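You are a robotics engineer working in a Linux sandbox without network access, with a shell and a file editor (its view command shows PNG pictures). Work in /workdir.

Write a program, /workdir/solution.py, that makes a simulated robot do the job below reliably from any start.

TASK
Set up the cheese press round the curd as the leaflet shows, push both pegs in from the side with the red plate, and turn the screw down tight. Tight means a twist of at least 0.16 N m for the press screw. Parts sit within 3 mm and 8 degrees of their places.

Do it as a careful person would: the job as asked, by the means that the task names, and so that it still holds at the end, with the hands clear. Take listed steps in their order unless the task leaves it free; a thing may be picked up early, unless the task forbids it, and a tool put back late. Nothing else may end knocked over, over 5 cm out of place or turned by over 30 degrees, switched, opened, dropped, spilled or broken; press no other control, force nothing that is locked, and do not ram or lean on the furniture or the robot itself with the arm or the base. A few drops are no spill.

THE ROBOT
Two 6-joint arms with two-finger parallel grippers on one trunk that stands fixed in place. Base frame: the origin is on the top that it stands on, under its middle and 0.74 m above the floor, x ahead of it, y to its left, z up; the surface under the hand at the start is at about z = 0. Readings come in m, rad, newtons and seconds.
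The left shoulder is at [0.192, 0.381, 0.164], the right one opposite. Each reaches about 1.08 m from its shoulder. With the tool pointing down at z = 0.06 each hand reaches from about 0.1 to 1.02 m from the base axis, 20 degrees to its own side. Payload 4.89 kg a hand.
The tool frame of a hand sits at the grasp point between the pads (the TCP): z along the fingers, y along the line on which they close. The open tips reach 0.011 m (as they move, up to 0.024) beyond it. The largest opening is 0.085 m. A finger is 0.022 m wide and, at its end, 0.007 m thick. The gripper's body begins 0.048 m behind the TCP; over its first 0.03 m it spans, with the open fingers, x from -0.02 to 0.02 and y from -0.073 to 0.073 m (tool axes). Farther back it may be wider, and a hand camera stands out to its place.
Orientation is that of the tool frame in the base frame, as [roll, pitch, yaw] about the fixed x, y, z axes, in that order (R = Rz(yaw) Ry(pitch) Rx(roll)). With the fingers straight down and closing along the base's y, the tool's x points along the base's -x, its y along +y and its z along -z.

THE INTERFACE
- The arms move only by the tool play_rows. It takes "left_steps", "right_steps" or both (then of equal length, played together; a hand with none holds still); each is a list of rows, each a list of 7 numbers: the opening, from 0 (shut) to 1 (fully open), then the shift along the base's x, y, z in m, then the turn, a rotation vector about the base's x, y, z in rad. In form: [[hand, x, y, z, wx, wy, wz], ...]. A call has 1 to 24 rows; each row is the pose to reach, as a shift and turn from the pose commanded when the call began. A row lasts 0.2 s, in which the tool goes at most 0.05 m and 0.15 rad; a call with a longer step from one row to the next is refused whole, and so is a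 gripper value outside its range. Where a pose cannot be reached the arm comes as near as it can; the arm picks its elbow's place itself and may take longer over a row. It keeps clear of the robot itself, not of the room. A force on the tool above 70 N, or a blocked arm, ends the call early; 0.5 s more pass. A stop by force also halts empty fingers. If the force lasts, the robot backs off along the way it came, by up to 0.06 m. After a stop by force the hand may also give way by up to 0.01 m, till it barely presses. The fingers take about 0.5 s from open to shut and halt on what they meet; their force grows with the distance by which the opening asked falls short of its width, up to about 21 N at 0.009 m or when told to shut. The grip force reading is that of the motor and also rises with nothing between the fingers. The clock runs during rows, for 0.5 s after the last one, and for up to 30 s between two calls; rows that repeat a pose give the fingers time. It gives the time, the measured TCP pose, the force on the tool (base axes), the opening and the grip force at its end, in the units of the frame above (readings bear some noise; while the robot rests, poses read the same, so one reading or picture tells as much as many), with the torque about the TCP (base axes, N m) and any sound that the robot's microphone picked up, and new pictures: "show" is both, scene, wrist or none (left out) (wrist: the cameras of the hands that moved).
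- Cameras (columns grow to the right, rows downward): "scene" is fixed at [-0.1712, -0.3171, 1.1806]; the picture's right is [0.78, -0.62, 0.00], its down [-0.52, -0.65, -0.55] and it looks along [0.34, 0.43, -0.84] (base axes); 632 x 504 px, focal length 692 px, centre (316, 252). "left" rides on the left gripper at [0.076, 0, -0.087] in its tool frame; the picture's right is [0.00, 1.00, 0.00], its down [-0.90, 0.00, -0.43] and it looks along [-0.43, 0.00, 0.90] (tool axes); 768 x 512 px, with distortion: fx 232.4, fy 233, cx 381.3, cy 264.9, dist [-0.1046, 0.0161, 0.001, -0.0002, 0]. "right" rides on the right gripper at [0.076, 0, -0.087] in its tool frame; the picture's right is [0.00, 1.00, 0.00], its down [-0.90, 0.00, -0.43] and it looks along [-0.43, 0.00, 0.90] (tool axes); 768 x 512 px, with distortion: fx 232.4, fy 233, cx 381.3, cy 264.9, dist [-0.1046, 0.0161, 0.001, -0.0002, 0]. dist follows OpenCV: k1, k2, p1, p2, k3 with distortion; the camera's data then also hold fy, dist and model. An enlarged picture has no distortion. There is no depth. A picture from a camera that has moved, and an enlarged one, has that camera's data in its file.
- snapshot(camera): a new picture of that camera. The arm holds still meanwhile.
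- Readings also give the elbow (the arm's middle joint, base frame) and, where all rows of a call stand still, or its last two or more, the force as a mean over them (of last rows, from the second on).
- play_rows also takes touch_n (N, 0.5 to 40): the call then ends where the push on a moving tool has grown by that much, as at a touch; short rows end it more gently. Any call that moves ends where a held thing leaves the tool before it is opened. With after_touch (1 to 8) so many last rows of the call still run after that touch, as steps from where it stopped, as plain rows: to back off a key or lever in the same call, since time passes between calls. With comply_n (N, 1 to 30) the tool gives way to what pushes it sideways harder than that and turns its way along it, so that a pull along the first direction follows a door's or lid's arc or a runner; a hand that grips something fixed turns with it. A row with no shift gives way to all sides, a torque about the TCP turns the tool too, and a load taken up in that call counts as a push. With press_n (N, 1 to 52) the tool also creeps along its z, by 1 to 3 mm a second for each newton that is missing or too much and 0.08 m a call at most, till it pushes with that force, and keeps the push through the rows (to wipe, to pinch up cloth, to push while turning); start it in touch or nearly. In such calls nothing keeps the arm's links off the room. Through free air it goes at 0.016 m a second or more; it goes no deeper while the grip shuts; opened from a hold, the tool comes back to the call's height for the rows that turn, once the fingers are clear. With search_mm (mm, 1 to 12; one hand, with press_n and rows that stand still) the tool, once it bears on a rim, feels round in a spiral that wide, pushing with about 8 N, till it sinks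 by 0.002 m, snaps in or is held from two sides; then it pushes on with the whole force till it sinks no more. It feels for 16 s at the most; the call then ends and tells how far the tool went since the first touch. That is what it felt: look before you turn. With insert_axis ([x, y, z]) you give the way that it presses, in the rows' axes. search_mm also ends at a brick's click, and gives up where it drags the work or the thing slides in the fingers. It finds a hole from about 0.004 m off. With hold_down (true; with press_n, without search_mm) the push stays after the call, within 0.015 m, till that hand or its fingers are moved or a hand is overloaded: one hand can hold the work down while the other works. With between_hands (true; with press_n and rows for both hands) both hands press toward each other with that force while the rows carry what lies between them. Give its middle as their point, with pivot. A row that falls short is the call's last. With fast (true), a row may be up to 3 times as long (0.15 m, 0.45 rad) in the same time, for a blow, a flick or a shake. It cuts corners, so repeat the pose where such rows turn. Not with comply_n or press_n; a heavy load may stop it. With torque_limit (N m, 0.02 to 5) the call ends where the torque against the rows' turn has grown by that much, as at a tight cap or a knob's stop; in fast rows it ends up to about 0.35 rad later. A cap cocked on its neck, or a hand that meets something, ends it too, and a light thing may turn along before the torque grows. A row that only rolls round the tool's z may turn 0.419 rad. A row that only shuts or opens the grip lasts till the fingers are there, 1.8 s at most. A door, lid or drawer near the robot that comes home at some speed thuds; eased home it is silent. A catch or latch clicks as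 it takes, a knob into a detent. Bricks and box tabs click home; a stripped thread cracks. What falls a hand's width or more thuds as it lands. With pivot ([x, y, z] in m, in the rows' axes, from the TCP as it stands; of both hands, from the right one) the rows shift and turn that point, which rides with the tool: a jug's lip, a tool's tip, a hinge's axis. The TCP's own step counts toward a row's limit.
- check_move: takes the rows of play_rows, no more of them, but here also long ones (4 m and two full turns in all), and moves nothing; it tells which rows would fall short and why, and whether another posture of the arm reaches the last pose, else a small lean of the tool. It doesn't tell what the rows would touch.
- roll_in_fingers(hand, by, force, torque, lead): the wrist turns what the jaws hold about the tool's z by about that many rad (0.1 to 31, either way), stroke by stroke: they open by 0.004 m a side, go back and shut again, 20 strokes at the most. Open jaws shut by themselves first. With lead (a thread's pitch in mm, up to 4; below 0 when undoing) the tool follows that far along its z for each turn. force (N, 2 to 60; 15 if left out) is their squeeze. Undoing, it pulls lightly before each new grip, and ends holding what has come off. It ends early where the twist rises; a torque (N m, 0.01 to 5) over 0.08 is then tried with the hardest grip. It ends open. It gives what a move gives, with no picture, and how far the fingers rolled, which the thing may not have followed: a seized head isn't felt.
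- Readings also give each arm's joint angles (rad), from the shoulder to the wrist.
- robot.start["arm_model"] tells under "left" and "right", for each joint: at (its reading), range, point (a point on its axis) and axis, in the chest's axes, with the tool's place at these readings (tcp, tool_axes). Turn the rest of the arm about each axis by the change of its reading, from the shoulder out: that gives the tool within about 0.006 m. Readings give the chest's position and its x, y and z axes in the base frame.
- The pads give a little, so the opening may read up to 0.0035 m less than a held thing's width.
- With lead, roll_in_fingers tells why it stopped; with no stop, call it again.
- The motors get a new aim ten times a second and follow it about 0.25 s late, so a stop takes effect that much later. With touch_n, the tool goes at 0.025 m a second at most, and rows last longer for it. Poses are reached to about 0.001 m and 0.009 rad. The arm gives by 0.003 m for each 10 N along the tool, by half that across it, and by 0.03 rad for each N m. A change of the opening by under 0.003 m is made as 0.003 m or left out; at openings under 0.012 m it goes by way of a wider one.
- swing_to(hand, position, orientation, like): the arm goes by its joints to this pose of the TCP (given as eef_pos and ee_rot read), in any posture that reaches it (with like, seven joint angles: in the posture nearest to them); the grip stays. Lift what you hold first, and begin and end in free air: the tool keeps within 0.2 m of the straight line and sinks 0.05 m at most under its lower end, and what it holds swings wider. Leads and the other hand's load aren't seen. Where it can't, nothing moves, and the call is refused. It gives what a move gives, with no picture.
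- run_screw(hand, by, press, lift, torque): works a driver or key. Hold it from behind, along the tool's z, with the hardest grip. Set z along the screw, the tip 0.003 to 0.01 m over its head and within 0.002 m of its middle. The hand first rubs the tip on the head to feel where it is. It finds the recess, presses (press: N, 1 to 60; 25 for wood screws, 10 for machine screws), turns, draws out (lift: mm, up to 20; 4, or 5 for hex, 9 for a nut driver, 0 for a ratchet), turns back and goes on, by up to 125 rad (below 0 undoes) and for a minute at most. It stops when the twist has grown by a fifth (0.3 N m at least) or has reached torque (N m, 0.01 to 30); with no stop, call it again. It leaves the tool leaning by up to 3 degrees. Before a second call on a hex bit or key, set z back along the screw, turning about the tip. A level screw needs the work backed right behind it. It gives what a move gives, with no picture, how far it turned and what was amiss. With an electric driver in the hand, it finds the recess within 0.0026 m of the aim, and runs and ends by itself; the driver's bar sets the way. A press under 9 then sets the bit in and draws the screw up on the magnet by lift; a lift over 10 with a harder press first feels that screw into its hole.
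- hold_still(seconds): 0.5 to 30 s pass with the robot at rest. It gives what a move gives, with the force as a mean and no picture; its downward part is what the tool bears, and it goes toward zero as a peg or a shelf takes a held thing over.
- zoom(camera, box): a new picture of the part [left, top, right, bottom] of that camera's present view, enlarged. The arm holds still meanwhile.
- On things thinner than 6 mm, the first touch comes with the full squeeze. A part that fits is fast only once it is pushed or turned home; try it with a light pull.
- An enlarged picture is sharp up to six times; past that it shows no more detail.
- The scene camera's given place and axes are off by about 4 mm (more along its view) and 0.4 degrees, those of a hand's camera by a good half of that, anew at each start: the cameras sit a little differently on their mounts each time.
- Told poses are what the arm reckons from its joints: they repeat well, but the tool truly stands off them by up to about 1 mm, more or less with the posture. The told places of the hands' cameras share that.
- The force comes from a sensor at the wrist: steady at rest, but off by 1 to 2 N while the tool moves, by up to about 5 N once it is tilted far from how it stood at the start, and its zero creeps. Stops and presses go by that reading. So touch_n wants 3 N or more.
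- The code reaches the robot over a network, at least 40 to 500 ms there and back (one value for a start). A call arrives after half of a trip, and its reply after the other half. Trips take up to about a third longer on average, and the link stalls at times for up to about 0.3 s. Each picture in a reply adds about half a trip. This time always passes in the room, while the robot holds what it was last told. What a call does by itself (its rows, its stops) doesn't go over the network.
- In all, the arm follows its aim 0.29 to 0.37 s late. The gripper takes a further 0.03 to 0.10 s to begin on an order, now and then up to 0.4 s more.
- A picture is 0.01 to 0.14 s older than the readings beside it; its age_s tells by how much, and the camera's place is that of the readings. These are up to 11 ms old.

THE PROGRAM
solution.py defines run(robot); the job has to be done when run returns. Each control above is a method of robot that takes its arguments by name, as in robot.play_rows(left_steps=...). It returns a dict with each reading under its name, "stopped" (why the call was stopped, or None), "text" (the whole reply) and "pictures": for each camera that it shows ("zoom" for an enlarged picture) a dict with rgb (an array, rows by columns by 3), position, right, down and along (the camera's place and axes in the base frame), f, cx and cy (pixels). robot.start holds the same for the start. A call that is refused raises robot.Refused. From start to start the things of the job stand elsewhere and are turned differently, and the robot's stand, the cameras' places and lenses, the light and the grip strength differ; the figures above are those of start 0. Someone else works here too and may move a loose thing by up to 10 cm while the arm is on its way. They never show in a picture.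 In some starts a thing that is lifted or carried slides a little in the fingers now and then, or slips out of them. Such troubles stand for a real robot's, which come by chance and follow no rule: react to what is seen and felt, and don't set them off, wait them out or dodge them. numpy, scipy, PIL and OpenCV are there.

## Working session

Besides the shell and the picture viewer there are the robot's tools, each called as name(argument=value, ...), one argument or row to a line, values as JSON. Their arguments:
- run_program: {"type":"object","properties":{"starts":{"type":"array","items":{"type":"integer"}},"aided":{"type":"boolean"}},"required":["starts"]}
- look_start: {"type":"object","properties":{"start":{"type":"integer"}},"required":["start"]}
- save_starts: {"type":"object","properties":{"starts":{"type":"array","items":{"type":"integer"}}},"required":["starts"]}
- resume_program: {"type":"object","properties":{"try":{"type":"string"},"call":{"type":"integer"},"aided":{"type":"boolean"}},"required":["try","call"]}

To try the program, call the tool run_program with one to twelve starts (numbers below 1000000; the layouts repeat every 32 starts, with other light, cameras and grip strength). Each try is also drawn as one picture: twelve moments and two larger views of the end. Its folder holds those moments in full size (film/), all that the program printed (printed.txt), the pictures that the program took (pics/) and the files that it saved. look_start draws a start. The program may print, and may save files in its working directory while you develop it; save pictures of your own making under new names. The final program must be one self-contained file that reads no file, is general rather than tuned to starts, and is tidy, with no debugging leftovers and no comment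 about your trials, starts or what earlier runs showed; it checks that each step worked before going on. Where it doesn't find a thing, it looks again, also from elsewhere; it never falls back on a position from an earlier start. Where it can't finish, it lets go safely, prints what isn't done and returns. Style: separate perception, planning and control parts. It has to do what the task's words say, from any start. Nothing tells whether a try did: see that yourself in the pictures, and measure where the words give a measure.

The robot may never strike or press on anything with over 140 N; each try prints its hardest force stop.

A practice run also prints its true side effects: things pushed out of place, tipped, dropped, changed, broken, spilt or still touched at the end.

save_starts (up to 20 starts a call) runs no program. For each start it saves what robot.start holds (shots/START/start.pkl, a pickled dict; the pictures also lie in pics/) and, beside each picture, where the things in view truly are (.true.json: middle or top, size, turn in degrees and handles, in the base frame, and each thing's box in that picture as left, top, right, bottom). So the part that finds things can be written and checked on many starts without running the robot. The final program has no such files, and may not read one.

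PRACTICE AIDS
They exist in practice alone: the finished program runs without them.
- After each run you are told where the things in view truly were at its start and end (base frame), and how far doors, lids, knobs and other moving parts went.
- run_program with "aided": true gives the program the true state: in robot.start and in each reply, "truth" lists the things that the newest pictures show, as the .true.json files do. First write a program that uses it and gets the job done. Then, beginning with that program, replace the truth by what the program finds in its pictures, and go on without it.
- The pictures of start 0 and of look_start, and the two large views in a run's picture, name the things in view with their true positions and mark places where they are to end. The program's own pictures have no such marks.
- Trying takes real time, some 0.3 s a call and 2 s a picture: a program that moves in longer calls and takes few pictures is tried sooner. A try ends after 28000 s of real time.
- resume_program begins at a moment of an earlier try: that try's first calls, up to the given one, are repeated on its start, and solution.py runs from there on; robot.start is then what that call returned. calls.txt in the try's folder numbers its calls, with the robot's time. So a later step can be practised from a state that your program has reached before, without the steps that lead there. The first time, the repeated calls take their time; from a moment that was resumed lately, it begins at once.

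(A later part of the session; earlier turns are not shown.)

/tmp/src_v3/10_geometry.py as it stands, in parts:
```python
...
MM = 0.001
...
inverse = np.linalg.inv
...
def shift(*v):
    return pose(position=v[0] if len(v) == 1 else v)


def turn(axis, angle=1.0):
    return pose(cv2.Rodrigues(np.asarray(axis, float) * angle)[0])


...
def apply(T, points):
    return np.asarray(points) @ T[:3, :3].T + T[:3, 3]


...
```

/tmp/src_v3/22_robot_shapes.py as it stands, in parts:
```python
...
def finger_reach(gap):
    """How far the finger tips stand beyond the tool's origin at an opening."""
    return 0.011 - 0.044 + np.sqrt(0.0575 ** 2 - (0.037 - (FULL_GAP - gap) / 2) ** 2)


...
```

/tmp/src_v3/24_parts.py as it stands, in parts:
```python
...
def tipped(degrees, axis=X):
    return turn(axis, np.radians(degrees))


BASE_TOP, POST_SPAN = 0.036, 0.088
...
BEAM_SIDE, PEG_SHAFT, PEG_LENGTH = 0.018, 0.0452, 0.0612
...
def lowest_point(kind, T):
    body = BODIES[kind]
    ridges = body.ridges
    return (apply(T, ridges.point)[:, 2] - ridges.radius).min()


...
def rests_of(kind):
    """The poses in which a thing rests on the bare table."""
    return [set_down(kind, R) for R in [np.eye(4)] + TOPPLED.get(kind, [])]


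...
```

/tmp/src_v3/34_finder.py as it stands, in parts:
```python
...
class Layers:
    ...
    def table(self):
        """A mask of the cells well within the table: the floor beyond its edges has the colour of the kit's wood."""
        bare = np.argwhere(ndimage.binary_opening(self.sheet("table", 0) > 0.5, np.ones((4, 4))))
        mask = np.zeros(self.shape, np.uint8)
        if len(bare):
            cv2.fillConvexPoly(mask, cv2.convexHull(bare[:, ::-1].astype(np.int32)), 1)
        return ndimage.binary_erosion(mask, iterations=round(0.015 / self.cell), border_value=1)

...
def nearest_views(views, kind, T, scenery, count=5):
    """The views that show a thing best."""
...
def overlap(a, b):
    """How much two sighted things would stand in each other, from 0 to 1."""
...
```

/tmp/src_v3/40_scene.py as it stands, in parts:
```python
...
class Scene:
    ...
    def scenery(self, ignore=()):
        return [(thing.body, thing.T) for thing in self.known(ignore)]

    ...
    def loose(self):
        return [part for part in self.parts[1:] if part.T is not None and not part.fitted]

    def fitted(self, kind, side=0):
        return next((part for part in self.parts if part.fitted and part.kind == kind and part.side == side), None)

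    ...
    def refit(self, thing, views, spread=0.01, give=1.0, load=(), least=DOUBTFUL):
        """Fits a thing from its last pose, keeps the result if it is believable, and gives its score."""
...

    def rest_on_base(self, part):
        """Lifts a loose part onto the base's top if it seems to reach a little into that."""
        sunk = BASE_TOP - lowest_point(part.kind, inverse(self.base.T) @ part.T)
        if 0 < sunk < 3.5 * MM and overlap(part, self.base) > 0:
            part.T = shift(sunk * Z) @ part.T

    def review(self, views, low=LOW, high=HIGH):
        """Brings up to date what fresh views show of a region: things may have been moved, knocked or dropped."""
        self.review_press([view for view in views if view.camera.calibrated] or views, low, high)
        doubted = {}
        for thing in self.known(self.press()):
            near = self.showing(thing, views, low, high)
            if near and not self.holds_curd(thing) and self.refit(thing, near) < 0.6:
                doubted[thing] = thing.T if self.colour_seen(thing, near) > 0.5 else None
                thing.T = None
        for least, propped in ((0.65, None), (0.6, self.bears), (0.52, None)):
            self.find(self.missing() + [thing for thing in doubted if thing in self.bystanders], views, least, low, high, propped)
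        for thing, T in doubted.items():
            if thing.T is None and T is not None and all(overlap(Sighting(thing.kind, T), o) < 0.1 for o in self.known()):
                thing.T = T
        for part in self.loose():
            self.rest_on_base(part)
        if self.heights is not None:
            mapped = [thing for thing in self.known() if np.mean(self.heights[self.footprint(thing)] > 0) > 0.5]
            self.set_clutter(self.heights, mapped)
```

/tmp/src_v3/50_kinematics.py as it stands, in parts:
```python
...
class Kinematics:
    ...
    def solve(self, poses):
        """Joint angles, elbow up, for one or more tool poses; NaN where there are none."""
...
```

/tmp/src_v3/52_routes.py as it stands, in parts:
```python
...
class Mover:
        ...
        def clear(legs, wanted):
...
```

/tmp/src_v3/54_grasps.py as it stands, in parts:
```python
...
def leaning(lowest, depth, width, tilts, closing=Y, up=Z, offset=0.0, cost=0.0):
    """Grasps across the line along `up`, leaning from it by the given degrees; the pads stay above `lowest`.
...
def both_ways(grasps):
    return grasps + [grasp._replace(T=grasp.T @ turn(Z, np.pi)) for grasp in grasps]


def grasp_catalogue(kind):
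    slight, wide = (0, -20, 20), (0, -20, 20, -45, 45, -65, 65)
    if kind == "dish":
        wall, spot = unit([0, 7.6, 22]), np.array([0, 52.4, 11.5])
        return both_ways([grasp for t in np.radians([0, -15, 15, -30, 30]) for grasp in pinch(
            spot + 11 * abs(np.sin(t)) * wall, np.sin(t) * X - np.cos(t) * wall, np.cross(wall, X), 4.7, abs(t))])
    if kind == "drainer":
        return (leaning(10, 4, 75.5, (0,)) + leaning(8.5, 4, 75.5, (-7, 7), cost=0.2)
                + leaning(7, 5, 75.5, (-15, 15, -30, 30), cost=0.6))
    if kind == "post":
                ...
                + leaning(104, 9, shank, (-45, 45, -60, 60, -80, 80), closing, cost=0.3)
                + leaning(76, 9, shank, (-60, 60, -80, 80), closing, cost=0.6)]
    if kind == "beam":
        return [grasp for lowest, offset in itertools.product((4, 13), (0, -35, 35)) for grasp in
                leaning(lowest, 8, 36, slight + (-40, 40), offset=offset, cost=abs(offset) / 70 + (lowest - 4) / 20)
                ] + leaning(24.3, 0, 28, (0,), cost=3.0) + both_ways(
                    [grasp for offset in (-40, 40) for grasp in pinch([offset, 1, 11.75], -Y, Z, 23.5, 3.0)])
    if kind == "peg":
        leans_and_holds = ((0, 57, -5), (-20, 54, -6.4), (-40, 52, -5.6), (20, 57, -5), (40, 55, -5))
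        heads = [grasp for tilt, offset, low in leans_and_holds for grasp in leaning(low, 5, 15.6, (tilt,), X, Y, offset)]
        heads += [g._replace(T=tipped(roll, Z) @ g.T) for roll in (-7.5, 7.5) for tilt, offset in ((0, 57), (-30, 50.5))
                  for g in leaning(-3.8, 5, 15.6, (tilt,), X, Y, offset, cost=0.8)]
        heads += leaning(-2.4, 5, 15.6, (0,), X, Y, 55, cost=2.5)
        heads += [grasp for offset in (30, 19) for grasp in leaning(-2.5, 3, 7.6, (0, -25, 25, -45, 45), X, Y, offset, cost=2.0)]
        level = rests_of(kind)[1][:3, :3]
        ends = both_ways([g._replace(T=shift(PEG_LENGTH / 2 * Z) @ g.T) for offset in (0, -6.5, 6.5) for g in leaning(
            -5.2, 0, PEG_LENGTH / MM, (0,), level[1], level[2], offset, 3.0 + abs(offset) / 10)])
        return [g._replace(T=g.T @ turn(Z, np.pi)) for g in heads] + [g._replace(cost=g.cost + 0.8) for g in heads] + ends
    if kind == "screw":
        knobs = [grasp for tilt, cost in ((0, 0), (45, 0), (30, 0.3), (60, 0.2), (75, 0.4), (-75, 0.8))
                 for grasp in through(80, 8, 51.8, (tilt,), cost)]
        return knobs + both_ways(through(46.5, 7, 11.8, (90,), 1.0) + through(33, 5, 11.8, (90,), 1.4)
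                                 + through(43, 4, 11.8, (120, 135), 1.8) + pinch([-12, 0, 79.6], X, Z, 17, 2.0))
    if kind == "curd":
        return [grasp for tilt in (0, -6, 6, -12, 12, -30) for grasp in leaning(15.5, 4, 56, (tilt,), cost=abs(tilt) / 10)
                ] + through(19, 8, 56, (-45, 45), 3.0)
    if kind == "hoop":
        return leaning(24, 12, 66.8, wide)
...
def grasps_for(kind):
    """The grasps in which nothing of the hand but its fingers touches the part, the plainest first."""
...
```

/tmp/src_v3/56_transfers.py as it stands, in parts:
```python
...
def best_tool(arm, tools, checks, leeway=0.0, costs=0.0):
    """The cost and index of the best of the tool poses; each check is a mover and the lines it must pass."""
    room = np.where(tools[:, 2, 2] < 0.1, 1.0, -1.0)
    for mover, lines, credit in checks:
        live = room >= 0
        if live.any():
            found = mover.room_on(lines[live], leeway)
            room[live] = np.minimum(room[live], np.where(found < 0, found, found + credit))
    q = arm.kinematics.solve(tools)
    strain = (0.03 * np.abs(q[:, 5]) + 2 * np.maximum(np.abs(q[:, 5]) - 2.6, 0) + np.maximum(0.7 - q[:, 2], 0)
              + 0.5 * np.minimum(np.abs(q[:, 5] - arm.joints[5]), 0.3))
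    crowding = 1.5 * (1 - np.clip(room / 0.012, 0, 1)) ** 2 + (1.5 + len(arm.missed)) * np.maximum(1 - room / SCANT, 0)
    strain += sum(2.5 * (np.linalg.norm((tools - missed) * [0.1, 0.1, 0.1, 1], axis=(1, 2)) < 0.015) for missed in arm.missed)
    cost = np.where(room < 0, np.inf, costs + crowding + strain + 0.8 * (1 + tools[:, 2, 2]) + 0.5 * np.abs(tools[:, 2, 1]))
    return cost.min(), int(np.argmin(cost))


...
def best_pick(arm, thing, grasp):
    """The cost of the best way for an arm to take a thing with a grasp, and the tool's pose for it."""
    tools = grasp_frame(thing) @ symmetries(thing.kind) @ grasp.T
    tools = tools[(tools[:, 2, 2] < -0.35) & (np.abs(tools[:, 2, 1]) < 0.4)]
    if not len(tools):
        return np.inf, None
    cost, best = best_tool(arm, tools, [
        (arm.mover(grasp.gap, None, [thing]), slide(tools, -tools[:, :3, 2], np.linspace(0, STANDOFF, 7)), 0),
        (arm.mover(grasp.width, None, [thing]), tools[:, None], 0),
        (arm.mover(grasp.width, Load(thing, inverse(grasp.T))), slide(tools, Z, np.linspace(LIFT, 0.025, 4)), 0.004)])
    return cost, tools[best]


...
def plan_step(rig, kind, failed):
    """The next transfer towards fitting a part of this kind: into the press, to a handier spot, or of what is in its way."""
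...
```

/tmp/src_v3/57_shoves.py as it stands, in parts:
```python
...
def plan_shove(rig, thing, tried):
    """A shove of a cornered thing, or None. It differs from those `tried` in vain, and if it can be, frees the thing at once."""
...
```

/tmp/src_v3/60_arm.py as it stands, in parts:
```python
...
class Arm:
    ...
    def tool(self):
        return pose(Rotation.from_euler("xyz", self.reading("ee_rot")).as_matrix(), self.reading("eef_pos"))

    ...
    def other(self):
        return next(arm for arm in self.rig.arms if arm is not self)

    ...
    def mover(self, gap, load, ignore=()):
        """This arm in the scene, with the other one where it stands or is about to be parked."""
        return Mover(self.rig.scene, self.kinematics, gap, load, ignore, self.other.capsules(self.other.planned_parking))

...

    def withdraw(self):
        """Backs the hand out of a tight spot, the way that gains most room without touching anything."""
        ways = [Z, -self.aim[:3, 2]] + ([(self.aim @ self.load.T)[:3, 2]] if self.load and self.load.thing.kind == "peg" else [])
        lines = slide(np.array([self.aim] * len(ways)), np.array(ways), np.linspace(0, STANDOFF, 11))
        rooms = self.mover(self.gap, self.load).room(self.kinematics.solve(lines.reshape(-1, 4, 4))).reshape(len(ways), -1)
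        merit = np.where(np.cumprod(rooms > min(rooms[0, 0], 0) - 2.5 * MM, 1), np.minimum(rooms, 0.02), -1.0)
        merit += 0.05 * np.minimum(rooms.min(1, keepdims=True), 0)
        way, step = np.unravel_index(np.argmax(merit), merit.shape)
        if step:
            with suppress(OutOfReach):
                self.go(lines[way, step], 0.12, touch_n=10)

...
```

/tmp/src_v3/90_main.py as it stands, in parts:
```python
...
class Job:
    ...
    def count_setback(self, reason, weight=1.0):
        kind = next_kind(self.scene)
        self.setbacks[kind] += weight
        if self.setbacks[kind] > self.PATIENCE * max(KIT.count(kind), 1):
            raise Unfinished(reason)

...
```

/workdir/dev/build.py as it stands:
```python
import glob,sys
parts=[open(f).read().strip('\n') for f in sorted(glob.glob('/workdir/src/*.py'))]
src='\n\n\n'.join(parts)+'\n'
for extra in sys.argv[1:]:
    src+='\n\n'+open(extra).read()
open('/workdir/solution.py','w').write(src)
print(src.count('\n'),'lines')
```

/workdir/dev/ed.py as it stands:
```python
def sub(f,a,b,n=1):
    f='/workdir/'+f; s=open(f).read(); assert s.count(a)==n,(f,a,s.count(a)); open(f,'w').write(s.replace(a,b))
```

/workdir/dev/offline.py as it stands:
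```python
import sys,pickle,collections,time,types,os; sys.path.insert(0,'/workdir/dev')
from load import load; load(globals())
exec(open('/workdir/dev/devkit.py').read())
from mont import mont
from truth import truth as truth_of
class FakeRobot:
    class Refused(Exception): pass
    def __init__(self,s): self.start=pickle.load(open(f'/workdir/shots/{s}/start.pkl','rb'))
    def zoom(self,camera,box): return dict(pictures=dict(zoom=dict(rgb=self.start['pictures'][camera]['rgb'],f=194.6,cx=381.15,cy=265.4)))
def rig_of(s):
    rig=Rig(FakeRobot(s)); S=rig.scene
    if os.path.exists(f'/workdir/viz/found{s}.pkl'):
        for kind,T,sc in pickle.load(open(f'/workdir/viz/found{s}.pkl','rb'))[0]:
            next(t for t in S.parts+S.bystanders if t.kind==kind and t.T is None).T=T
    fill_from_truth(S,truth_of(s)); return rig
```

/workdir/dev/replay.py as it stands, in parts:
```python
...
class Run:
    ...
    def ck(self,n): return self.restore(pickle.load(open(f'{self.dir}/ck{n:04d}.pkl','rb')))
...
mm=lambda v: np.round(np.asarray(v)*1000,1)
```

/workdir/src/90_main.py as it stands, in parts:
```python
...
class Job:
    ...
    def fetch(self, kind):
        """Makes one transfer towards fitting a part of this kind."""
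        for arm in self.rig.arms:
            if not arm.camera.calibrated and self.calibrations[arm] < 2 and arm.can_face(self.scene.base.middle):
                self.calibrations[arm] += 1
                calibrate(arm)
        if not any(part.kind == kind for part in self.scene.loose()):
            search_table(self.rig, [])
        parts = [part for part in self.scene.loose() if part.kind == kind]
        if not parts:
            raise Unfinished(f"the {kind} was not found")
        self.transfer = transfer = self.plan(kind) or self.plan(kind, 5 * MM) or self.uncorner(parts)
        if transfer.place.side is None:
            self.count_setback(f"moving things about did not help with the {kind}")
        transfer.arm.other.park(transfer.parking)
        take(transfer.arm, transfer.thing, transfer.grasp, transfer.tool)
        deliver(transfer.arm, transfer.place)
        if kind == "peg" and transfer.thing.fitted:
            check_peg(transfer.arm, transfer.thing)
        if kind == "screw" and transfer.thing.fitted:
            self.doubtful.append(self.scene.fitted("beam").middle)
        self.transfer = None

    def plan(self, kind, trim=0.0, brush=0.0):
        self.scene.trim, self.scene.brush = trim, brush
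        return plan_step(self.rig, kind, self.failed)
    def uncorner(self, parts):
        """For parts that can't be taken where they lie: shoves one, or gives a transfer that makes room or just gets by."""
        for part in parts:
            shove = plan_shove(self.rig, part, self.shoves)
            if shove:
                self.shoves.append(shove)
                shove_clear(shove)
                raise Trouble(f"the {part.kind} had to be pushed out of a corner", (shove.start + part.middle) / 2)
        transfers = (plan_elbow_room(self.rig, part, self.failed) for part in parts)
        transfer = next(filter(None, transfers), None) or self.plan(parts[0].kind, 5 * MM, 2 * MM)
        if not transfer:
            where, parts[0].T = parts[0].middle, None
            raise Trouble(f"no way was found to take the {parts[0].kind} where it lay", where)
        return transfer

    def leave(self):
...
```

```bash
cd /workdir && cat src/70_looking.py | sed -n 60,173p; grep -n "def rests_of" -A42 src/24_parts.py; cat src/55_places.py | sed -n 60,128p
```

```text
        arm.other.park()
        views += survey_with(arm, postures[::1 if arm.joints[0] > -0.3 else -1])
    return views


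def first_survey(rig):
    """Views of the whole table, taken so that no shoulder swings before standing posts have been looked for."""
    scene, views = rig.scene, [arm.look() for arm in rig.arms]
    pans = {arm: arm.joints[0] for arm in rig.arms}
    early = views + [view for arm in rig.arms for view in look_at_shoulder(arm, pans[arm])]
    scene.find(scene.of_kind("post"), early, 0.45)
    for arm in sorted(rig.arms, key=lambda arm: -pans[arm]):
        arm.other.park()
        for pan in np.arange(pans[arm] + 0.7, 0.6, 0.7):
            early += look_at_shoulder(arm, pan)
            scene.find(scene.of_kind("post"), early, 0.45)
        views += survey_with(arm, SURVEY)
    return views


def look_round(rig, spot, radius=0.2):
    """Views of a spot and what lies round it, from several sides."""
    spot, views = np.array([*spot[:2], min(spot[2], 0.1)]), []
    points = spot + radius * np.array([X, -X, Y, -Y])
    for arm in sorted(rig.arms, key=lambda arm: abs(np.linalg.norm(spot - arm.kinematics.base) - 0.45) - arm.camera.calibrated):
        if len(views) < 3:
            arm.other.park()
            for tilt, azimuth in ((0.5, 1.6), (0.0, 0.0), (0.5, -1.6), (0.45, np.pi)):
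                if go_to_viewpoint(arm, spot, 0.38, tilt, azimuth):
                    views.append(arm.look(points))
    return views


def find_in_press(scene, views):
    """Looks for the part that was to go in next at its place, if it is missing."""
    kind = next_kind(scene)
    for place in open_places(scene, kind) if kind else ():
        for part in [part for part in scene.missing() if part.kind == kind][:1]:
            scene.find_at(part, landings(scene, kind, place), views)


def look_again(rig, spot):
    """Brings the scene up to date round a spot, and over the whole table if a part is then missing."""
    scene = rig.scene
    views = look_round(rig, spot)
    find_in_press(scene, views)
    scene.review(views, np.maximum(spot - [0.3, 0.3, 1], scene.LOW), np.minimum(spot + [0.3, 0.3, 1], scene.HIGH))
    if scene.missing():
        search_table(rig, views)


def search_table(rig, views):
    """Looks over the whole table, twice if need be, for what is missing; `views` are still valid ones."""
    for postures in (SURVEY, SECOND_SURVEY):
        views = views + survey(rig, postures)
        rig.scene.review(views)
        find_in_press(rig.scene, views)
        if not rig.scene.missing():
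            break
    rig.scene.map_rest(views)


def calibrate(arm):
    """Finds how the arm's camera truly sits, from views of its finger pads and of the base; gives those of the base."""
    scene = arm.rig.scene
    if not arm.can_face(scene.base.middle):
        return []
    arm.other.park()
    arm.grip(FULL_GAP)
    for _ in range(2):
        views = []
        for far, tilt, azimuth, yaw in ((0.27, 0.05, 0, 1.5), (0.3, 0.55, -1.6, 0), (0.3, 0.55, 1.6, 0), (0.27, 0.05, 0, -1.5)):
            if go_to_viewpoint(arm, scene.base.middle, far, tilt, azimuth, yaw):
                views.append(arm.look(scene.base.corners, 0.012))
        pads = arm.look(corners_of(OPEN_PADS, arm.tool), 0.003)
        pads.screens = []
        if len(views) < 2 or scene.calibrate(arm.camera, arm.name, views + [pads]):
            return views
        look_again(arm.rig, scene.base.middle)
    return []


def find_red_plate(rig):
    """Looks at the base's long sides till it is plain which of them bears the red plate."""
    scene, views = rig.scene, []
    for tilt, arm in itertools.product((0.8, 0.45), sorted(rig.arms, key=lambda arm: -arm.joints[0])):
        arm.other.park()
        reach = scene.base.middle - arm.kinematics.base
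        for side in (-1, 1):
            outward = side * scene.base.T[:3, 1]
            azimuth = np.arctan2(np.cross(reach, outward)[2], reach @ outward)
            if go_to_viewpoint(arm, scene.base.middle, 0.3, tilt, azimuth):
                views.append(arm.look(scene.base.corners, 0.012))
        if views and scene.refit(scene.base, views, 0.003) < SURE:
            raise Trouble("the base is not where it was seen", scene.base.middle)
        if scene.face_base(views):
            return
    raise Trouble("the red plate was not seen on the base", scene.base.middle)


def explore(rig):
    """Finds the kit and all else on the table, and calibrates the cameras."""
    scene, views = rig.scene, first_survey(rig)
    scene.take_stock(views)
    if scene.missing():
        views += survey(rig, SECOND_SURVEY)
        scene.take_stock(views)
    if scene.base.T is None:
        raise Unfinished("the base was not found")
    scene.face_base(views)
    if not scene.face_base([view for arm in sorted(rig.arms, key=lambda arm: -arm.joints[0]) for view in calibrate(arm)]):
        find_red_plate(rig)
    for thing in scene.known([scene.base]):
        scene.refit(thing, nearest_views(views, thing.kind, thing.T, scene.scenery([thing])), 0.004)
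91:def rests_of(kind):
92-    """The poses in which a thing rests on the bare table."""
93-    return [set_down(kind, R) for R in [np.eye(4)] + TOPPLED.get(kind, [])]
94-
95-
96-@lru_cache(None)
97-def perches_of(kind):
98-    """Poses, roughly, in which a thing that has fallen may lie on other things or lean against them."""
99-    if kind not in KIT[1:]:
100-        return []
101-    turns = [np.eye(4)] + TOPPLED.get(kind, [])
102-    slopes = [tipped(slope, Y if kind == "beam" else X) @ R for slope in (-50, -32, -15, 15, 32, 50) for R in turns[:3]]
103-    return ([set_down(kind, R, floor) for floor in (0.018, 0.038, 0.06, 0.085) for R in turns]
104-            + [set_down(kind, R, floor) for floor in (0.0, 0.036) for R in slopes])
105-
106-
107-def levelled(kind, T):
108-    """The pose nearest to T, about the same middle, in which a thing would rest on a level surface."""
109-    up = T[2, :3]
110-    if kind in FOLDS:
111-        ups = np.vstack([np.eye(3), -np.eye(3)])
112-    else:
113-        heights = {sign * rest[2, 2] for rest in rests_of(kind) for sign in ((1, -1) if kind in REVERSIBLE else (1,))}
114-        ups = np.array([np.append(np.sqrt(1 - min(z * z, 1)) * unit(up[:2] + 1e-9), z) for z in heights])
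115-    return T @ turn_about(BODIES[kind].middle, swing(ups[np.argmax(ups @ up)], up))
116-
117-
118-def leans(kind, T):
119-    """Whether a thing stands otherwise than it would on a level surface."""
120-    return not close_to(T, levelled(kind, T), np.inf, 0.05)
121-
122-
123-def symmetries(kind):
124-    """The turns that leave a thing the same."""
125-    count = FOLDS.get(kind, 24)
126-    turns = [turn(Z, 2 * np.pi * k / count) for k in range(count)]
127-    if kind in REVERSIBLE:
128-        turns += [T @ turn_about(BODIES[kind].middle, np.pi * X) for T in turns]
129-    return np.array(turns)
130-
131-
132-def corners_of(body, T):
133-    return apply(T, list(itertools.product(*zip(body.low, body.high))))


def next_kind(scene):
    """The kind of part that the leaflet calls for next, or None once all are in."""
    return next((kind for kind in KIT[1:] if not all(part.fitted for part in scene.of_kind(kind))), None)


def misfit(kind, T, place):
    """How a part at the pose T stands off a place: short of home along the way in, across that way, and in angle."""
    middle = BODIES[kind].middle
    offset = apply(place.T, middle) - apply(T, middle)
    short = offset @ place.way
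    axes = (2, 0) if kind in FOLDS else (2,)
    angle = max(angle_between(T[:3, a] * (np.sign(T[:3, a] @ place.T[:3, a]) if a == 0 or kind in REVERSIBLE else 1),
                              place.T[:3, a]) for a in axes)
    return short, np.linalg.norm(offset - short * place.way), angle


def seat(scene, part):
    """Books a part as fitted if it sits in one of its open places; tells whether it does."""
    kind = part.kind
    for place in open_places(scene, kind):
        short, across, angle = misfit(kind, part.T, place)
        if (-(0.014 if kind == "screw" else 6 * MM) < short < (FITS[kind].slack + 0.5) * MM
                and across < FITS[kind].across * MM and angle < np.radians(6)):
            if kind not in ("peg", "screw"):
                aside = (part.middle - apply(place.T, part.body.middle)) * [1, 1, 0]
                part.T = shift(aside * (kind in STACK)) @ place.T
            part.fitted, part.side = True, place.side
            return True
    return False


def landings(scene, kind, place):
    """Poses in which a part may come to rest when it slips out over its place: more or less in, askew, or toppled."""
    middle, lean = apply(place.T, BODIES[kind].middle), 0.012 / BODIES[kind].radius
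    sides = [apply(turn(Z, k * np.pi / 3), X) for k in range(6)]
    askew = [shift(far * side) @ turn_about(middle, tilt * np.cross(side, Z)) @ place.T
             for side, far, tilt in itertools.product(sides, (0.006, 0.014), (-lean, 0, lean))]
    toppled = [shift(*(middle + aside)[:2], middle[2] - 0.02) @ turn(Z, yaw) @ rest
               for rest in (rests_of(kind)[1:] if kind in STACK else ())
               for aside in [0 * X] + [0.02 * side for side in sides]
               for yaw in np.arange(6 if abs(rest[2, 2]) < 0.99 else 1) * 1.1]
    part_way = [shift(-back * place.way) @ place.T for back in np.arange(0, place.entry, 0.008)]
    return part_way if kind == "peg" else part_way + [scene.lowered(kind, T) for T in askew + toppled]


def table_poses(kind):
    """The poses in which a part may be let go on the table; from a tilted one, follower and beam sink upright."""
    rests = rests_of(kind)
    if kind in ("follower", "beam"):
        return [rests[0], set_down(kind, tipped(42)), rests[1]]
    return rests[1:2] if kind in ("peg", "screw") else rests


def table_places(scene, thing, near):
    """Places on the bare table where a thing could be set down, the roomiest and nearest first."""
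    spots = np.array(list(itertools.product(np.arange(0.1, 0.52, 0.02), np.arange(-0.5, scene.left_edge - 0.08, 0.02), [0.01])))
    room = np.min([scene.distance(spots, 0.25, [thing])] + [capsule.depth(spots) - 0.03 for capsule in scene.stand], 0)
    merit = np.minimum(room, thing.body.radius + 0.06) - 0.1 * np.linalg.norm(spots - near * [1, 1, 0], axis=1)
    merit -= np.maximum(0.29 - np.min([np.linalg.norm((spots - base)[:, :2], axis=1) for base in scene.bases], 0), 0)
    for _ in range(6):
        spot = spots[np.argmax(merit)]
        merit[np.linalg.norm(spots - spot, axis=1) < 0.09] = -1
        for rest in table_poses(thing.kind):
            for yaw in np.arange(1 if abs(rest[2, 2]) > 0.99 and thing.kind not in FOLDS else 8) * 3 * np.pi / 4:
                T = shift(*spot[:2], 0) @ turn(Z, yaw) @ rest
                if scene.distance(apply(T, skin_of(thing.kind)[0][::5]), 0.03, [thing]).min() > 0.015:
                    yield Place(T, -Z, 0.008, None)
```

```bash
cd /workdir && cat > /tmp/e1.py <<'EOF'
exec(open('/workdir/dev/ed.py').read())
sub('src/54_grasps.py', '''def grasp_catalogue(kind):
    slight, wide''', '''def peg_grasps():
    """Grasps of a lying peg: by its head, by its shaft with the finger tips just over the table, or from end to end."""
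    def low_down(lowest, width, tilts, closing, offset, cost):
        return [g._replace(T=shift(PEG_LENGTH / 2 * Z) @ g.T) for g in leaning(lowest, 0, width, tilts, closing, up, offset, cost)]

    _, along, up = rests_of("peg")[1][:3, :3]
    leans_and_holds = ((0, 57, -5), (-20, 54, -6.4), (-40, 52, -5.6), (20, 57, -5), (40, 55, -5))
    across = [grasp for tilt, offset, low in leans_and_holds for grasp in leaning(low, 5, 15.6, (tilt,), X, Y, offset)]
    across += [g._replace(T=tipped(roll, Z) @ g.T) for roll in (-7.5, 7.5) for tilt, offset in ((0, 57), (-30, 50.5))
               for g in leaning(-3.8, 5, 15.6, (tilt,), X, Y, offset, cost=0.8)]
    across += leaning(-2.4, 5, 15.6, (0,), X, Y, 55, cost=2.5) + leaning(-2.7, 3, 7.6, (0, -25, 25), X, Y, 30, cost=4.0)
    for offset, tilts in ((0, (0, -12, 12, -25, 25, -45, 45)), (-9, (0, -12, 12, -25, 25, -45, 45)), (-17, (0,))):
        across += low_down(-4.5, 7.6, tilts, X, offset, 1.6 - offset / 40)
    ends = [grasp for offset in (0, -6.5, 6.5)
            for grasp in low_down(-5.2, PEG_LENGTH / MM, (0,), along, offset, 3.0 + abs(offset) / 10)]
    return [g._replace(T=g.T @ turn(Z, np.pi)) for g in across] + [g._replace(cost=g.cost + 0.8) for g in across] + both_ways(ends)


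def grasp_catalogue(kind):
    slight, wide''')
s=open('src/54_grasps.py').read()
a=s.index('        leans_and_holds = ((0, 57, -5), (-20, 54, -6.4), (-40, 52, -5.6), (20, 57, -5), (40, 55, -5))\n        heads'); b=s.index('    if kind == "screw":\n        knobs')
open('src/54_grasps.py','w').write(s[:a]+'        return peg_grasps()\n'+s[b:])
sub('src/56_transfers.py', '''    strain += sum(2.5 * (np.linalg.norm((tools - missed) * [0.1, 0.1, 0.1, 1], axis=(1, 2)) < 0.015) for missed in arm.missed)
''', '''    strain += 2.5 * arm.misses_at(tools)
''')
sub('src/56_transfers.py', '''    tools = tools[(tools[:, 2, 2] < -0.35) & (np.abs(tools[:, 2, 1]) < 0.4)]
''', '''    tools = tools[(tools[:, 2, 2] < -0.35) & (np.abs(tools[:, 2, 1]) < 0.4) & (arm.misses_at(tools, 6 * MM) < 2)]
''')
sub('src/60_arm.py', '''    def withdraw(self):''', '''    def misses_at(self, tools, within=0.015):
        """For each pose, how often the arm has failed to get to one much like it."""
        return sum(np.linalg.norm((tools - missed) * [0.1, 0.1, 0.1, 1], axis=(1, 2)) < within for missed in self.missed)

    def withdraw(self):''')
sub('src/90_main.py', '''        if transfer.place.side is None:
            self.count_setback(f"moving things about did not help with the {kind}")
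        transfer.arm.other.park''', '''        transfer.arm.other.park''')
sub('src/90_main.py', '''            self.doubtful.append(self.scene.fitted("beam").middle)
        self.transfer = None
''', '''            self.doubtful.append(self.scene.fitted("beam").middle)
        self.transfer = None
        if transfer.place.side is None:
            self.count_setback(f"moving things about did not help with the {kind}")
''')
sub('src/90_main.py', '''            where, parts[0].T = parts[0].middle, None
''', '''            where, parts[0].T = parts[0].middle, None
            for arm in self.rig.arms:
                arm.missed.clear()
''')
sub('src/40_scene.py', '''    def rest_on_base(self, part):
        """Lifts a loose part onto the base's top if it seems to reach a little into that."""
        sunk = BASE_TOP - lowest_point(part.kind, inverse(self.base.T) @ part.T)
        if 0 < sunk < 3.5 * MM and overlap(part, self.base) > 0:
            part.T = shift(sunk * Z) @ part.T
''', '''    def raise_sunken(self):
        """Lifts the loose parts that seem to reach a little into the base's top or into the table."""
        for part in self.loose():
            sunk = BASE_TOP - lowest_point(part.kind, inverse(self.base.T) @ part.T)
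            if not (0 < sunk < 3.5 * MM and overlap(part, self.base) > 0):
                sunk = max(-lowest_point(part.kind, part.T), 0)
            part.T = shift(sunk * Z) @ part.T
''')
sub('src/40_scene.py', '''        for part in self.loose():
            self.rest_on_base(part)
''', '''        self.raise_sunken()
''')
sub('src/70_looking.py', '''        scene.refit(thing, nearest_views(views, thing.kind, thing.T, scene.scenery([thing])), 0.004)
''', '''        scene.refit(thing, nearest_views(views, thing.kind, thing.T, scene.scenery([thing])), 0.004)
    scene.raise_sunken()
''')
EOF
python /tmp/e1.py && python dev/build.py && cat > /tmp/g.py <<'EOF'
exec(open('/workdir/dev/replay.py').read())
T=rests_of('peg')[1]; print(np.round(T,3))
for g in grasps_for('peg'):
    if g.width<0.01 and g.gap>0.02:
        W=T@g.T; c=apply(W,[[s*0.011,0,finger_reach(g.width)] for s in (-1,1)]); cp=apply(g.T,[[s*0.011,0,finger_reach(g.width)] for s in (-1,1)])
        print(round(g.cost,2), 'z',mm(c[:,2]),'s',mm(cp[:,2]),'below axis',mm(cp[:,1]),np.round(W[:3,2],2))
print(len(grasps_for('peg')))
EOF
python /tmp/g.py; cat src/55_places.py | sed -n 1,58p
```

```text
3283 lines
[[ 1.     0.     0.     0.   ]
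 [ 0.     0.11  -0.994  0.03 ]
 [ 0.     0.994  0.11   0.003]
 [ 0.     0.     0.     1.   ]]
1.6 z [2.1 2.1] s [19.2 41. ] below axis [-3.3 -5.7] [ 0. -0. -1.]
1.81 z [6.7 2.1] s [19.9 40.8] below axis [ 1.3 -5.7] [ 0.    0.21 -0.98]
1.81 z [2.1 6.7] s [19.4 41.3] below axis [-3.3 -1.1] [ 0.   -0.21 -0.98]
1.83 z [2.1 2.1] s [10.2 32.1] below axis [-2.3 -4.7] [ 0. -0. -1.]
2.02 z [2.1 2.1] s [ 2.3 24.1] below axis [-1.4 -3.8] [ 0. -0. -1.]
2.03 z [6.7 2.1] s [11.  31.9] below axis [ 2.2 -4.7] [ 0.    0.21 -0.98]
2.03 z [2.1 6.7] s [10.5 32.4] below axis [-2.3 -0.1] [ 0.   -0.21 -0.98]
2.04 z [11.4  2.1] s [21.2 40. ] below axis [ 5.9 -5.6] [ 0.    0.42 -0.91]
2.04 z [ 2.1 11.4] s [20.2 41. ] below axis [-3.4  3.7] [ 0.   -0.42 -0.91]
2.26 z [11.4  2.1] s [12.3 31.1] below axis [ 6.9 -4.6] [ 0.    0.42 -0.91]
2.26 z [ 2.1 11.4] s [11.3 32.1] below axis [-2.4  4.7] [ 0.   -0.42 -0.91]
2.39 z [17.6  2.1] s [24.1 37.8] below axis [11.8 -5.3] [ 0.    0.71 -0.71]
2.39 z [ 2.1 17.6] s [22.4 39.5] below axis [-3.6 10.1] [ 0.   -0.71 -0.71]
2.4 z [2.1 2.1] s [41.  19.2] below axis [-5.7 -3.3] [ 0. -0. -1.]
2.61 z [2.1 6.7] s [40.8 19.9] below axis [-5.7  1.3] [ 0.    0.21 -0.98]
2.61 z [6.7 2.1] s [41.3 19.4] below axis [-1.1 -3.3] [ 0.   -0.21 -0.98]
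2.61 z [17.6  2.1] s [15.1 28.9] below axis [12.8 -4.3] [ 0.    0.71 -0.71]
2.61 z [ 2.1 17.6] s [13.4 30.6] below axis [-2.6 11.1] [ 0.   -0.71 -0.71]
2.62 z [2.1 2.1] s [32.1 10.2] below axis [-4.7 -2.3] [ 0. -0. -1.]
2.82 z [2.1 2.1] s [24.1  2.3] below axis [-3.8 -1.4] [ 0. -0. -1.]
2.83 z [2.1 6.7] s [31.9 11. ] below axis [-4.7  2.2] [ 0.    0.21 -0.98]
2.83 z [6.7 2.1] s [32.4 10.5] below axis [-0.1 -2.3] [ 0.   -0.21 -0.98]
2.84 z [ 2.1 11.4] s [40.  21.2] below axis [-5.6  5.9] [ 0.    0.42 -0.91]
2.84 z [11.4  2.1] s [41.  20.2] below axis [ 3.7 -3.4] [ 0.   -0.42 -0.91]
3.06 z [ 2.1 11.4] s [31.1 12.3] below axis [-4.6  6.9] [ 0.    0.42 -0.91]
3.06 z [11.4  2.1] s [32.1 11.3] below axis [ 4.7 -2.4] [ 0.   -0.42 -0.91]
3.19 z [ 2.1 17.6] s [37.8 24.1] below axis [-5.3 11.8] [ 0.    0.71 -0.71]
3.19 z [17.6  2.1] s [39.5 22.4] below axis [10.1 -3.6] [ 0.   -0.71 -0.71]
3.41 z [ 2.1 17.6] s [28.9 15.1] below axis [-4.3 12.8] [ 0.    0.71 -0.71]
3.41 z [17.6  2.1] s [30.6 13.4] below axis [11.1 -2.6] [ 0.   -0.71 -0.71]
4.0 z [2.6 5. ] s [19. 41.] below axis [-2.7 -2.7] [ 0.   -0.11 -0.99]
4.44 z [11.8  4.8] s [18.8 38.7] below axis [ 6.6 -2.7] [ 0.    0.32 -0.95]
4.44 z [ 2.9 14.3] s [21.3 41.2] below axis [-2.7  6.6] [ 0.   -0.52 -0.85]
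4.8 z [5.  2.6] s [41. 19.] below axis [-2.7 -2.7] [ 0.   -0.11 -0.99]
5.24 z [ 4.8 11.8] s [38.7 18.8] below axis [-2.7  6.6] [ 0.    0.32 -0.95]
5.24 z [14.3  2.9] s [41.2 21.3] below axis [ 6.6 -2.7] [ 0.   -0.52 -0.85]
186
# ======================================================================================
# Planning: where the parts belong
# ======================================================================================

Place = namedtuple("Place", "T way entry side")
Place.__doc__ = "A part's goal pose, and the way it moves into it and from how far; `side` is None for a spot on the table."

Fit = namedtuple("Fit", "entry play inside slack across pushes")
Fit.__doc__ = """How a part goes in, in millimetres: its travel, the room for opening the fingers, how far short of home it is
well inside its seat, and how far short and to the side it may seem to sit in the end; then the pushes to try, in newtons."""

FITS = {"dish": Fit(10, 3.7, 2, 2, 1.6, (4,)), "drainer": Fit(10, 1.7, 2, 2, 2.5, (4, 7)),
        "curd": Fit(18, 4, 3, 3, 1.6, ()), "hoop": Fit(41, 4, 9.5, 2, 2.5, (4, 7)),
        "follower": Fit(21, 4, 10.5, 2.5, 2.5, (4,)), "block": Fit(17, 4, 6.5, 2.5, 2.5, (4, 7)),
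        "post": Fit(29, 8, 14.4, 2, 3.5, (4, 9, 16)), "beam": Fit(53, 6, 25, 2, 3.5, (4, 8, 14)),
        "peg": Fit(42, 4, 22, 22, 3.5, (5,)), "screw": Fit(50, 4, 24, 24, 4, (4, 8))}

# For each part on the press's axis: the part that centres it, and its height over that part in millimetres.
STACK = {"dish": ("base", 36), "drainer": ("dish", 3.8), "curd": ("drainer", 5), "hoop": ("drainer", 5),
         "follower": ("hoop", 36), "block": ("follower", 21.3), "screw": ("beam", -16.3)}

# So much of a part's play is used to bring it nearer to the base's axis, lest small offsets add up in the stack.
INWARD = 0.5 * MM


def supports_of(scene, kind, side):
    """The parts besides the base that settle where a part has to go."""
    if kind == "peg":
        return [scene.fitted("post", side), scene.fitted("beam")]
    return [] if kind in ("dish", "post", "beam") else [scene.fitted(STACK[kind][0])]


def place_of(scene, kind, side=0):
    """Where a part belongs in the press as it stands."""
    base, supports, way = scene.base.T, supports_of(scene, kind, side), -Z
    if kind == "post":
        T = base @ shift(side * POST_SPAN, 0, BASE_TOP - POST_FOOT)
    elif kind == "beam":
        T = base @ shift((BASE_TOP - POST_FOOT + POST_SHOULDER) * Z)
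    elif kind == "peg":
        post, beam = supports
        hole, way = apply(post.T, POST_HOLE * Z), unit(beam.T[:3, 1] * [1, 1, 0])
        to_beam_side = (apply(beam.T, [side * POST_SPAN, -BEAM_SIDE, 0]) - hole) @ way
        T = frame(hole + (to_beam_side + PEG_SHAFT) * way, -way, base[:3, 0])
    else:
        centre = apply(supports[0].T if supports else base, STACK[kind][1] * MM * Z)
        inward = (base[:3, 3] - centre) * [1, 1, 0] * (kind != "screw")
        T = frame(centre + inward * min(0.5, INWARD / (np.linalg.norm(inward) + 1e-9)), Z, base[:3, 0])
    return Place(T, way, FITS[kind].entry * MM, side)


def turned_like(place, kind, T):
    """A place in which the part is turned as much like the pose T as its symmetry allows."""
    P = max(place.T @ symmetries(kind), key=lambda P: np.sum(P[:3, :3] * T[:3, :3]))
    return place._replace(T=P if kind in FOLDS else frame(P[:3, 3], P[:3, 2], T[:3, 0]))


def open_places(scene, kind):
```

```bash
cd /workdir && cat > /tmp/p210.py <<'EOF'
exec(open('/workdir/dev/replay.py').read())
import time
R=Run('065_start210')
for n in (381,425):
    rig=R.ck(n); S=rig.scene; S.raise_sunken(); th=[p for p in S.loose() if p.kind=='peg'][0]; failed=[]
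    for a in rig.arms: a.missed=[]
    print(n,th.middle)
    for k in range(12):
        t=time.time(); S.trim=0; P=plan_step(rig,'peg',failed)
        if not P: S.trim=0.005; P=plan_step(rig,'peg',failed)
        if not P:
            sh=plan_shove(rig,th,[]); print('shove',sh and (sh.arm.name,mm(sh.way),np.round(sh.tool[:3,2],2)),round(time.time()-t)); break
        P.arm.other.planned_parking=P.parking
        room=P.arm.mover(P.grasp.gap,None,[th]).room(P.arm.kinematics.solve(np.array([P.tool@shift(0,0,-b) for b in (0,0.03,0.075)])),8); P.arm.other.planned_parking=None
        print(k,P.thing.kind,P.arm.name,f'cost {P.cost:.2f} g{P.grasp.cost:.2f} w{P.grasp.width*1000:.0f}/{P.grasp.gap*1000:.0f}',np.round(P.tool[:3,2],2),mm(P.tool[:3,3]),'side',P.place.side,'room',mm(room),S.trim,round(time.time()-t),flush=True)
        P.arm.missed.append(P.tool); failed.append(P)
EOF
timeout 570 python /tmp/p210.py
```

```text
381 [ 0.15210547 -0.33415078  0.00682429]
0 peg left cost 6.72 g1.60 w16/34 [-0.1  -0.14 -0.99] [ 128.  -332.7   30. ] side None room [0.7 0.8 1.4] 0 22
1 peg left cost 10.90 g3.00 w16/23 [-0.09 -0.26 -0.96] [ 129.9 -329.5   30.6] side -1 room [0.8 1.7 7.4] 0 23
2 peg left cost 12.26 g2.83 w8/26 [ 0.  0. -1.] [ 169.  -333.3   26.8] side None room [1.5 1.6 0.9] 0 23
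3 peg left cost 14.11 g3.80 w16/23 [-0.09 -0.26 -0.96] [ 129.9 -329.5   30.6] side None room [1.4 2.3 8.3] 0 27
4 peg left cost 17.65 g1.60 w16/34 [-0.1  -0.14 -0.99] [ 128.  -332.7   30. ] side None room [0.7 0.8 1.4] 0 27
5 peg left cost 19.64 g4.80 w8/26 [-0.11 -0.01 -0.99] [ 155.  -334.    28.4] side None room [1.4 1.4 1. ] 0 27
6 peg left cost 22.07 g2.90 w8/15 [ 0.  0. -1.] [ 152.1 -334.2   26.8] side None room [0.4 0.4 0.1] 0 24
7 peg left cost 24.29 g3.33 w8/15 [ 0.  0. -1.] [ 169.  -333.3   26.8] side None room [1.5 1.6 1. ] 0 25
8 peg left cost 26.06 g3.80 w16/23 [-0.09 -0.26 -0.96] [ 129.9 -329.5   30.6] side None room [1.4 2.3 8.3] 0 23
9 peg left cost 29.38 g3.00 w16/23 [-0.09 -0.26 -0.96] [ 129.9 -329.5   30.6] side None room [0.8 1.7 7.4] 0 23
10 peg left cost 31.83 g5.74 w8/15 [ 0.34 -0.22 -0.92] [ 145.9 -328.2   30.9] side None room [0.9 0.6 0.6] 0 23
11 peg left cost 34.18 g5.30 w8/15 [-0.11 -0.01 -0.99] [ 155.  -334.    28.4] side None room [1.4 1.6 1.1] 0 26
425 [ 0.15360133 -0.35390211  0.00671545]
0 peg left cost 7.56 g2.83 w8/26 [-0.19 -0.07 -0.98] [ 166.7 -348.9   28.5] side None room [1.1 1.3 2.9] 0.005 39
1 peg left cost 12.88 g2.61 w8/26 [-0.19 -0.07 -0.98] [ 158.3 -352.1   28.5] side None room [0.5 0.6 2.2] 0.005 42
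2 peg left cost 17.30 g3.33 w8/15 [-0.19 -0.07 -0.98] [ 166.7 -348.9   28.5] side None room [1.1 1.3 2.9] 0.005 42
3 peg left cost 22.48 g3.11 w8/15 [-0.19 -0.07 -0.98] [ 158.3 -352.1   28.5] side None room [0.5 0.6 2.2] 0.005 38
shove ('left', array([ 38.7, -31.6,   0. ]), array([-0.3 , -0.36, -0.88])) 87
```

```bash
cd /workdir && python /tmp/lint.py; cat /tmp/notight.py
python dev/build.py dev/spy.py /tmp/notight.py
```

```text
unused arg limbs eye
unused arg limbs spacing
unused arg depth within
max len 131 2 74
1778 131
1790 131
G['tighten'] = lambda rig: None
3393 lines
```

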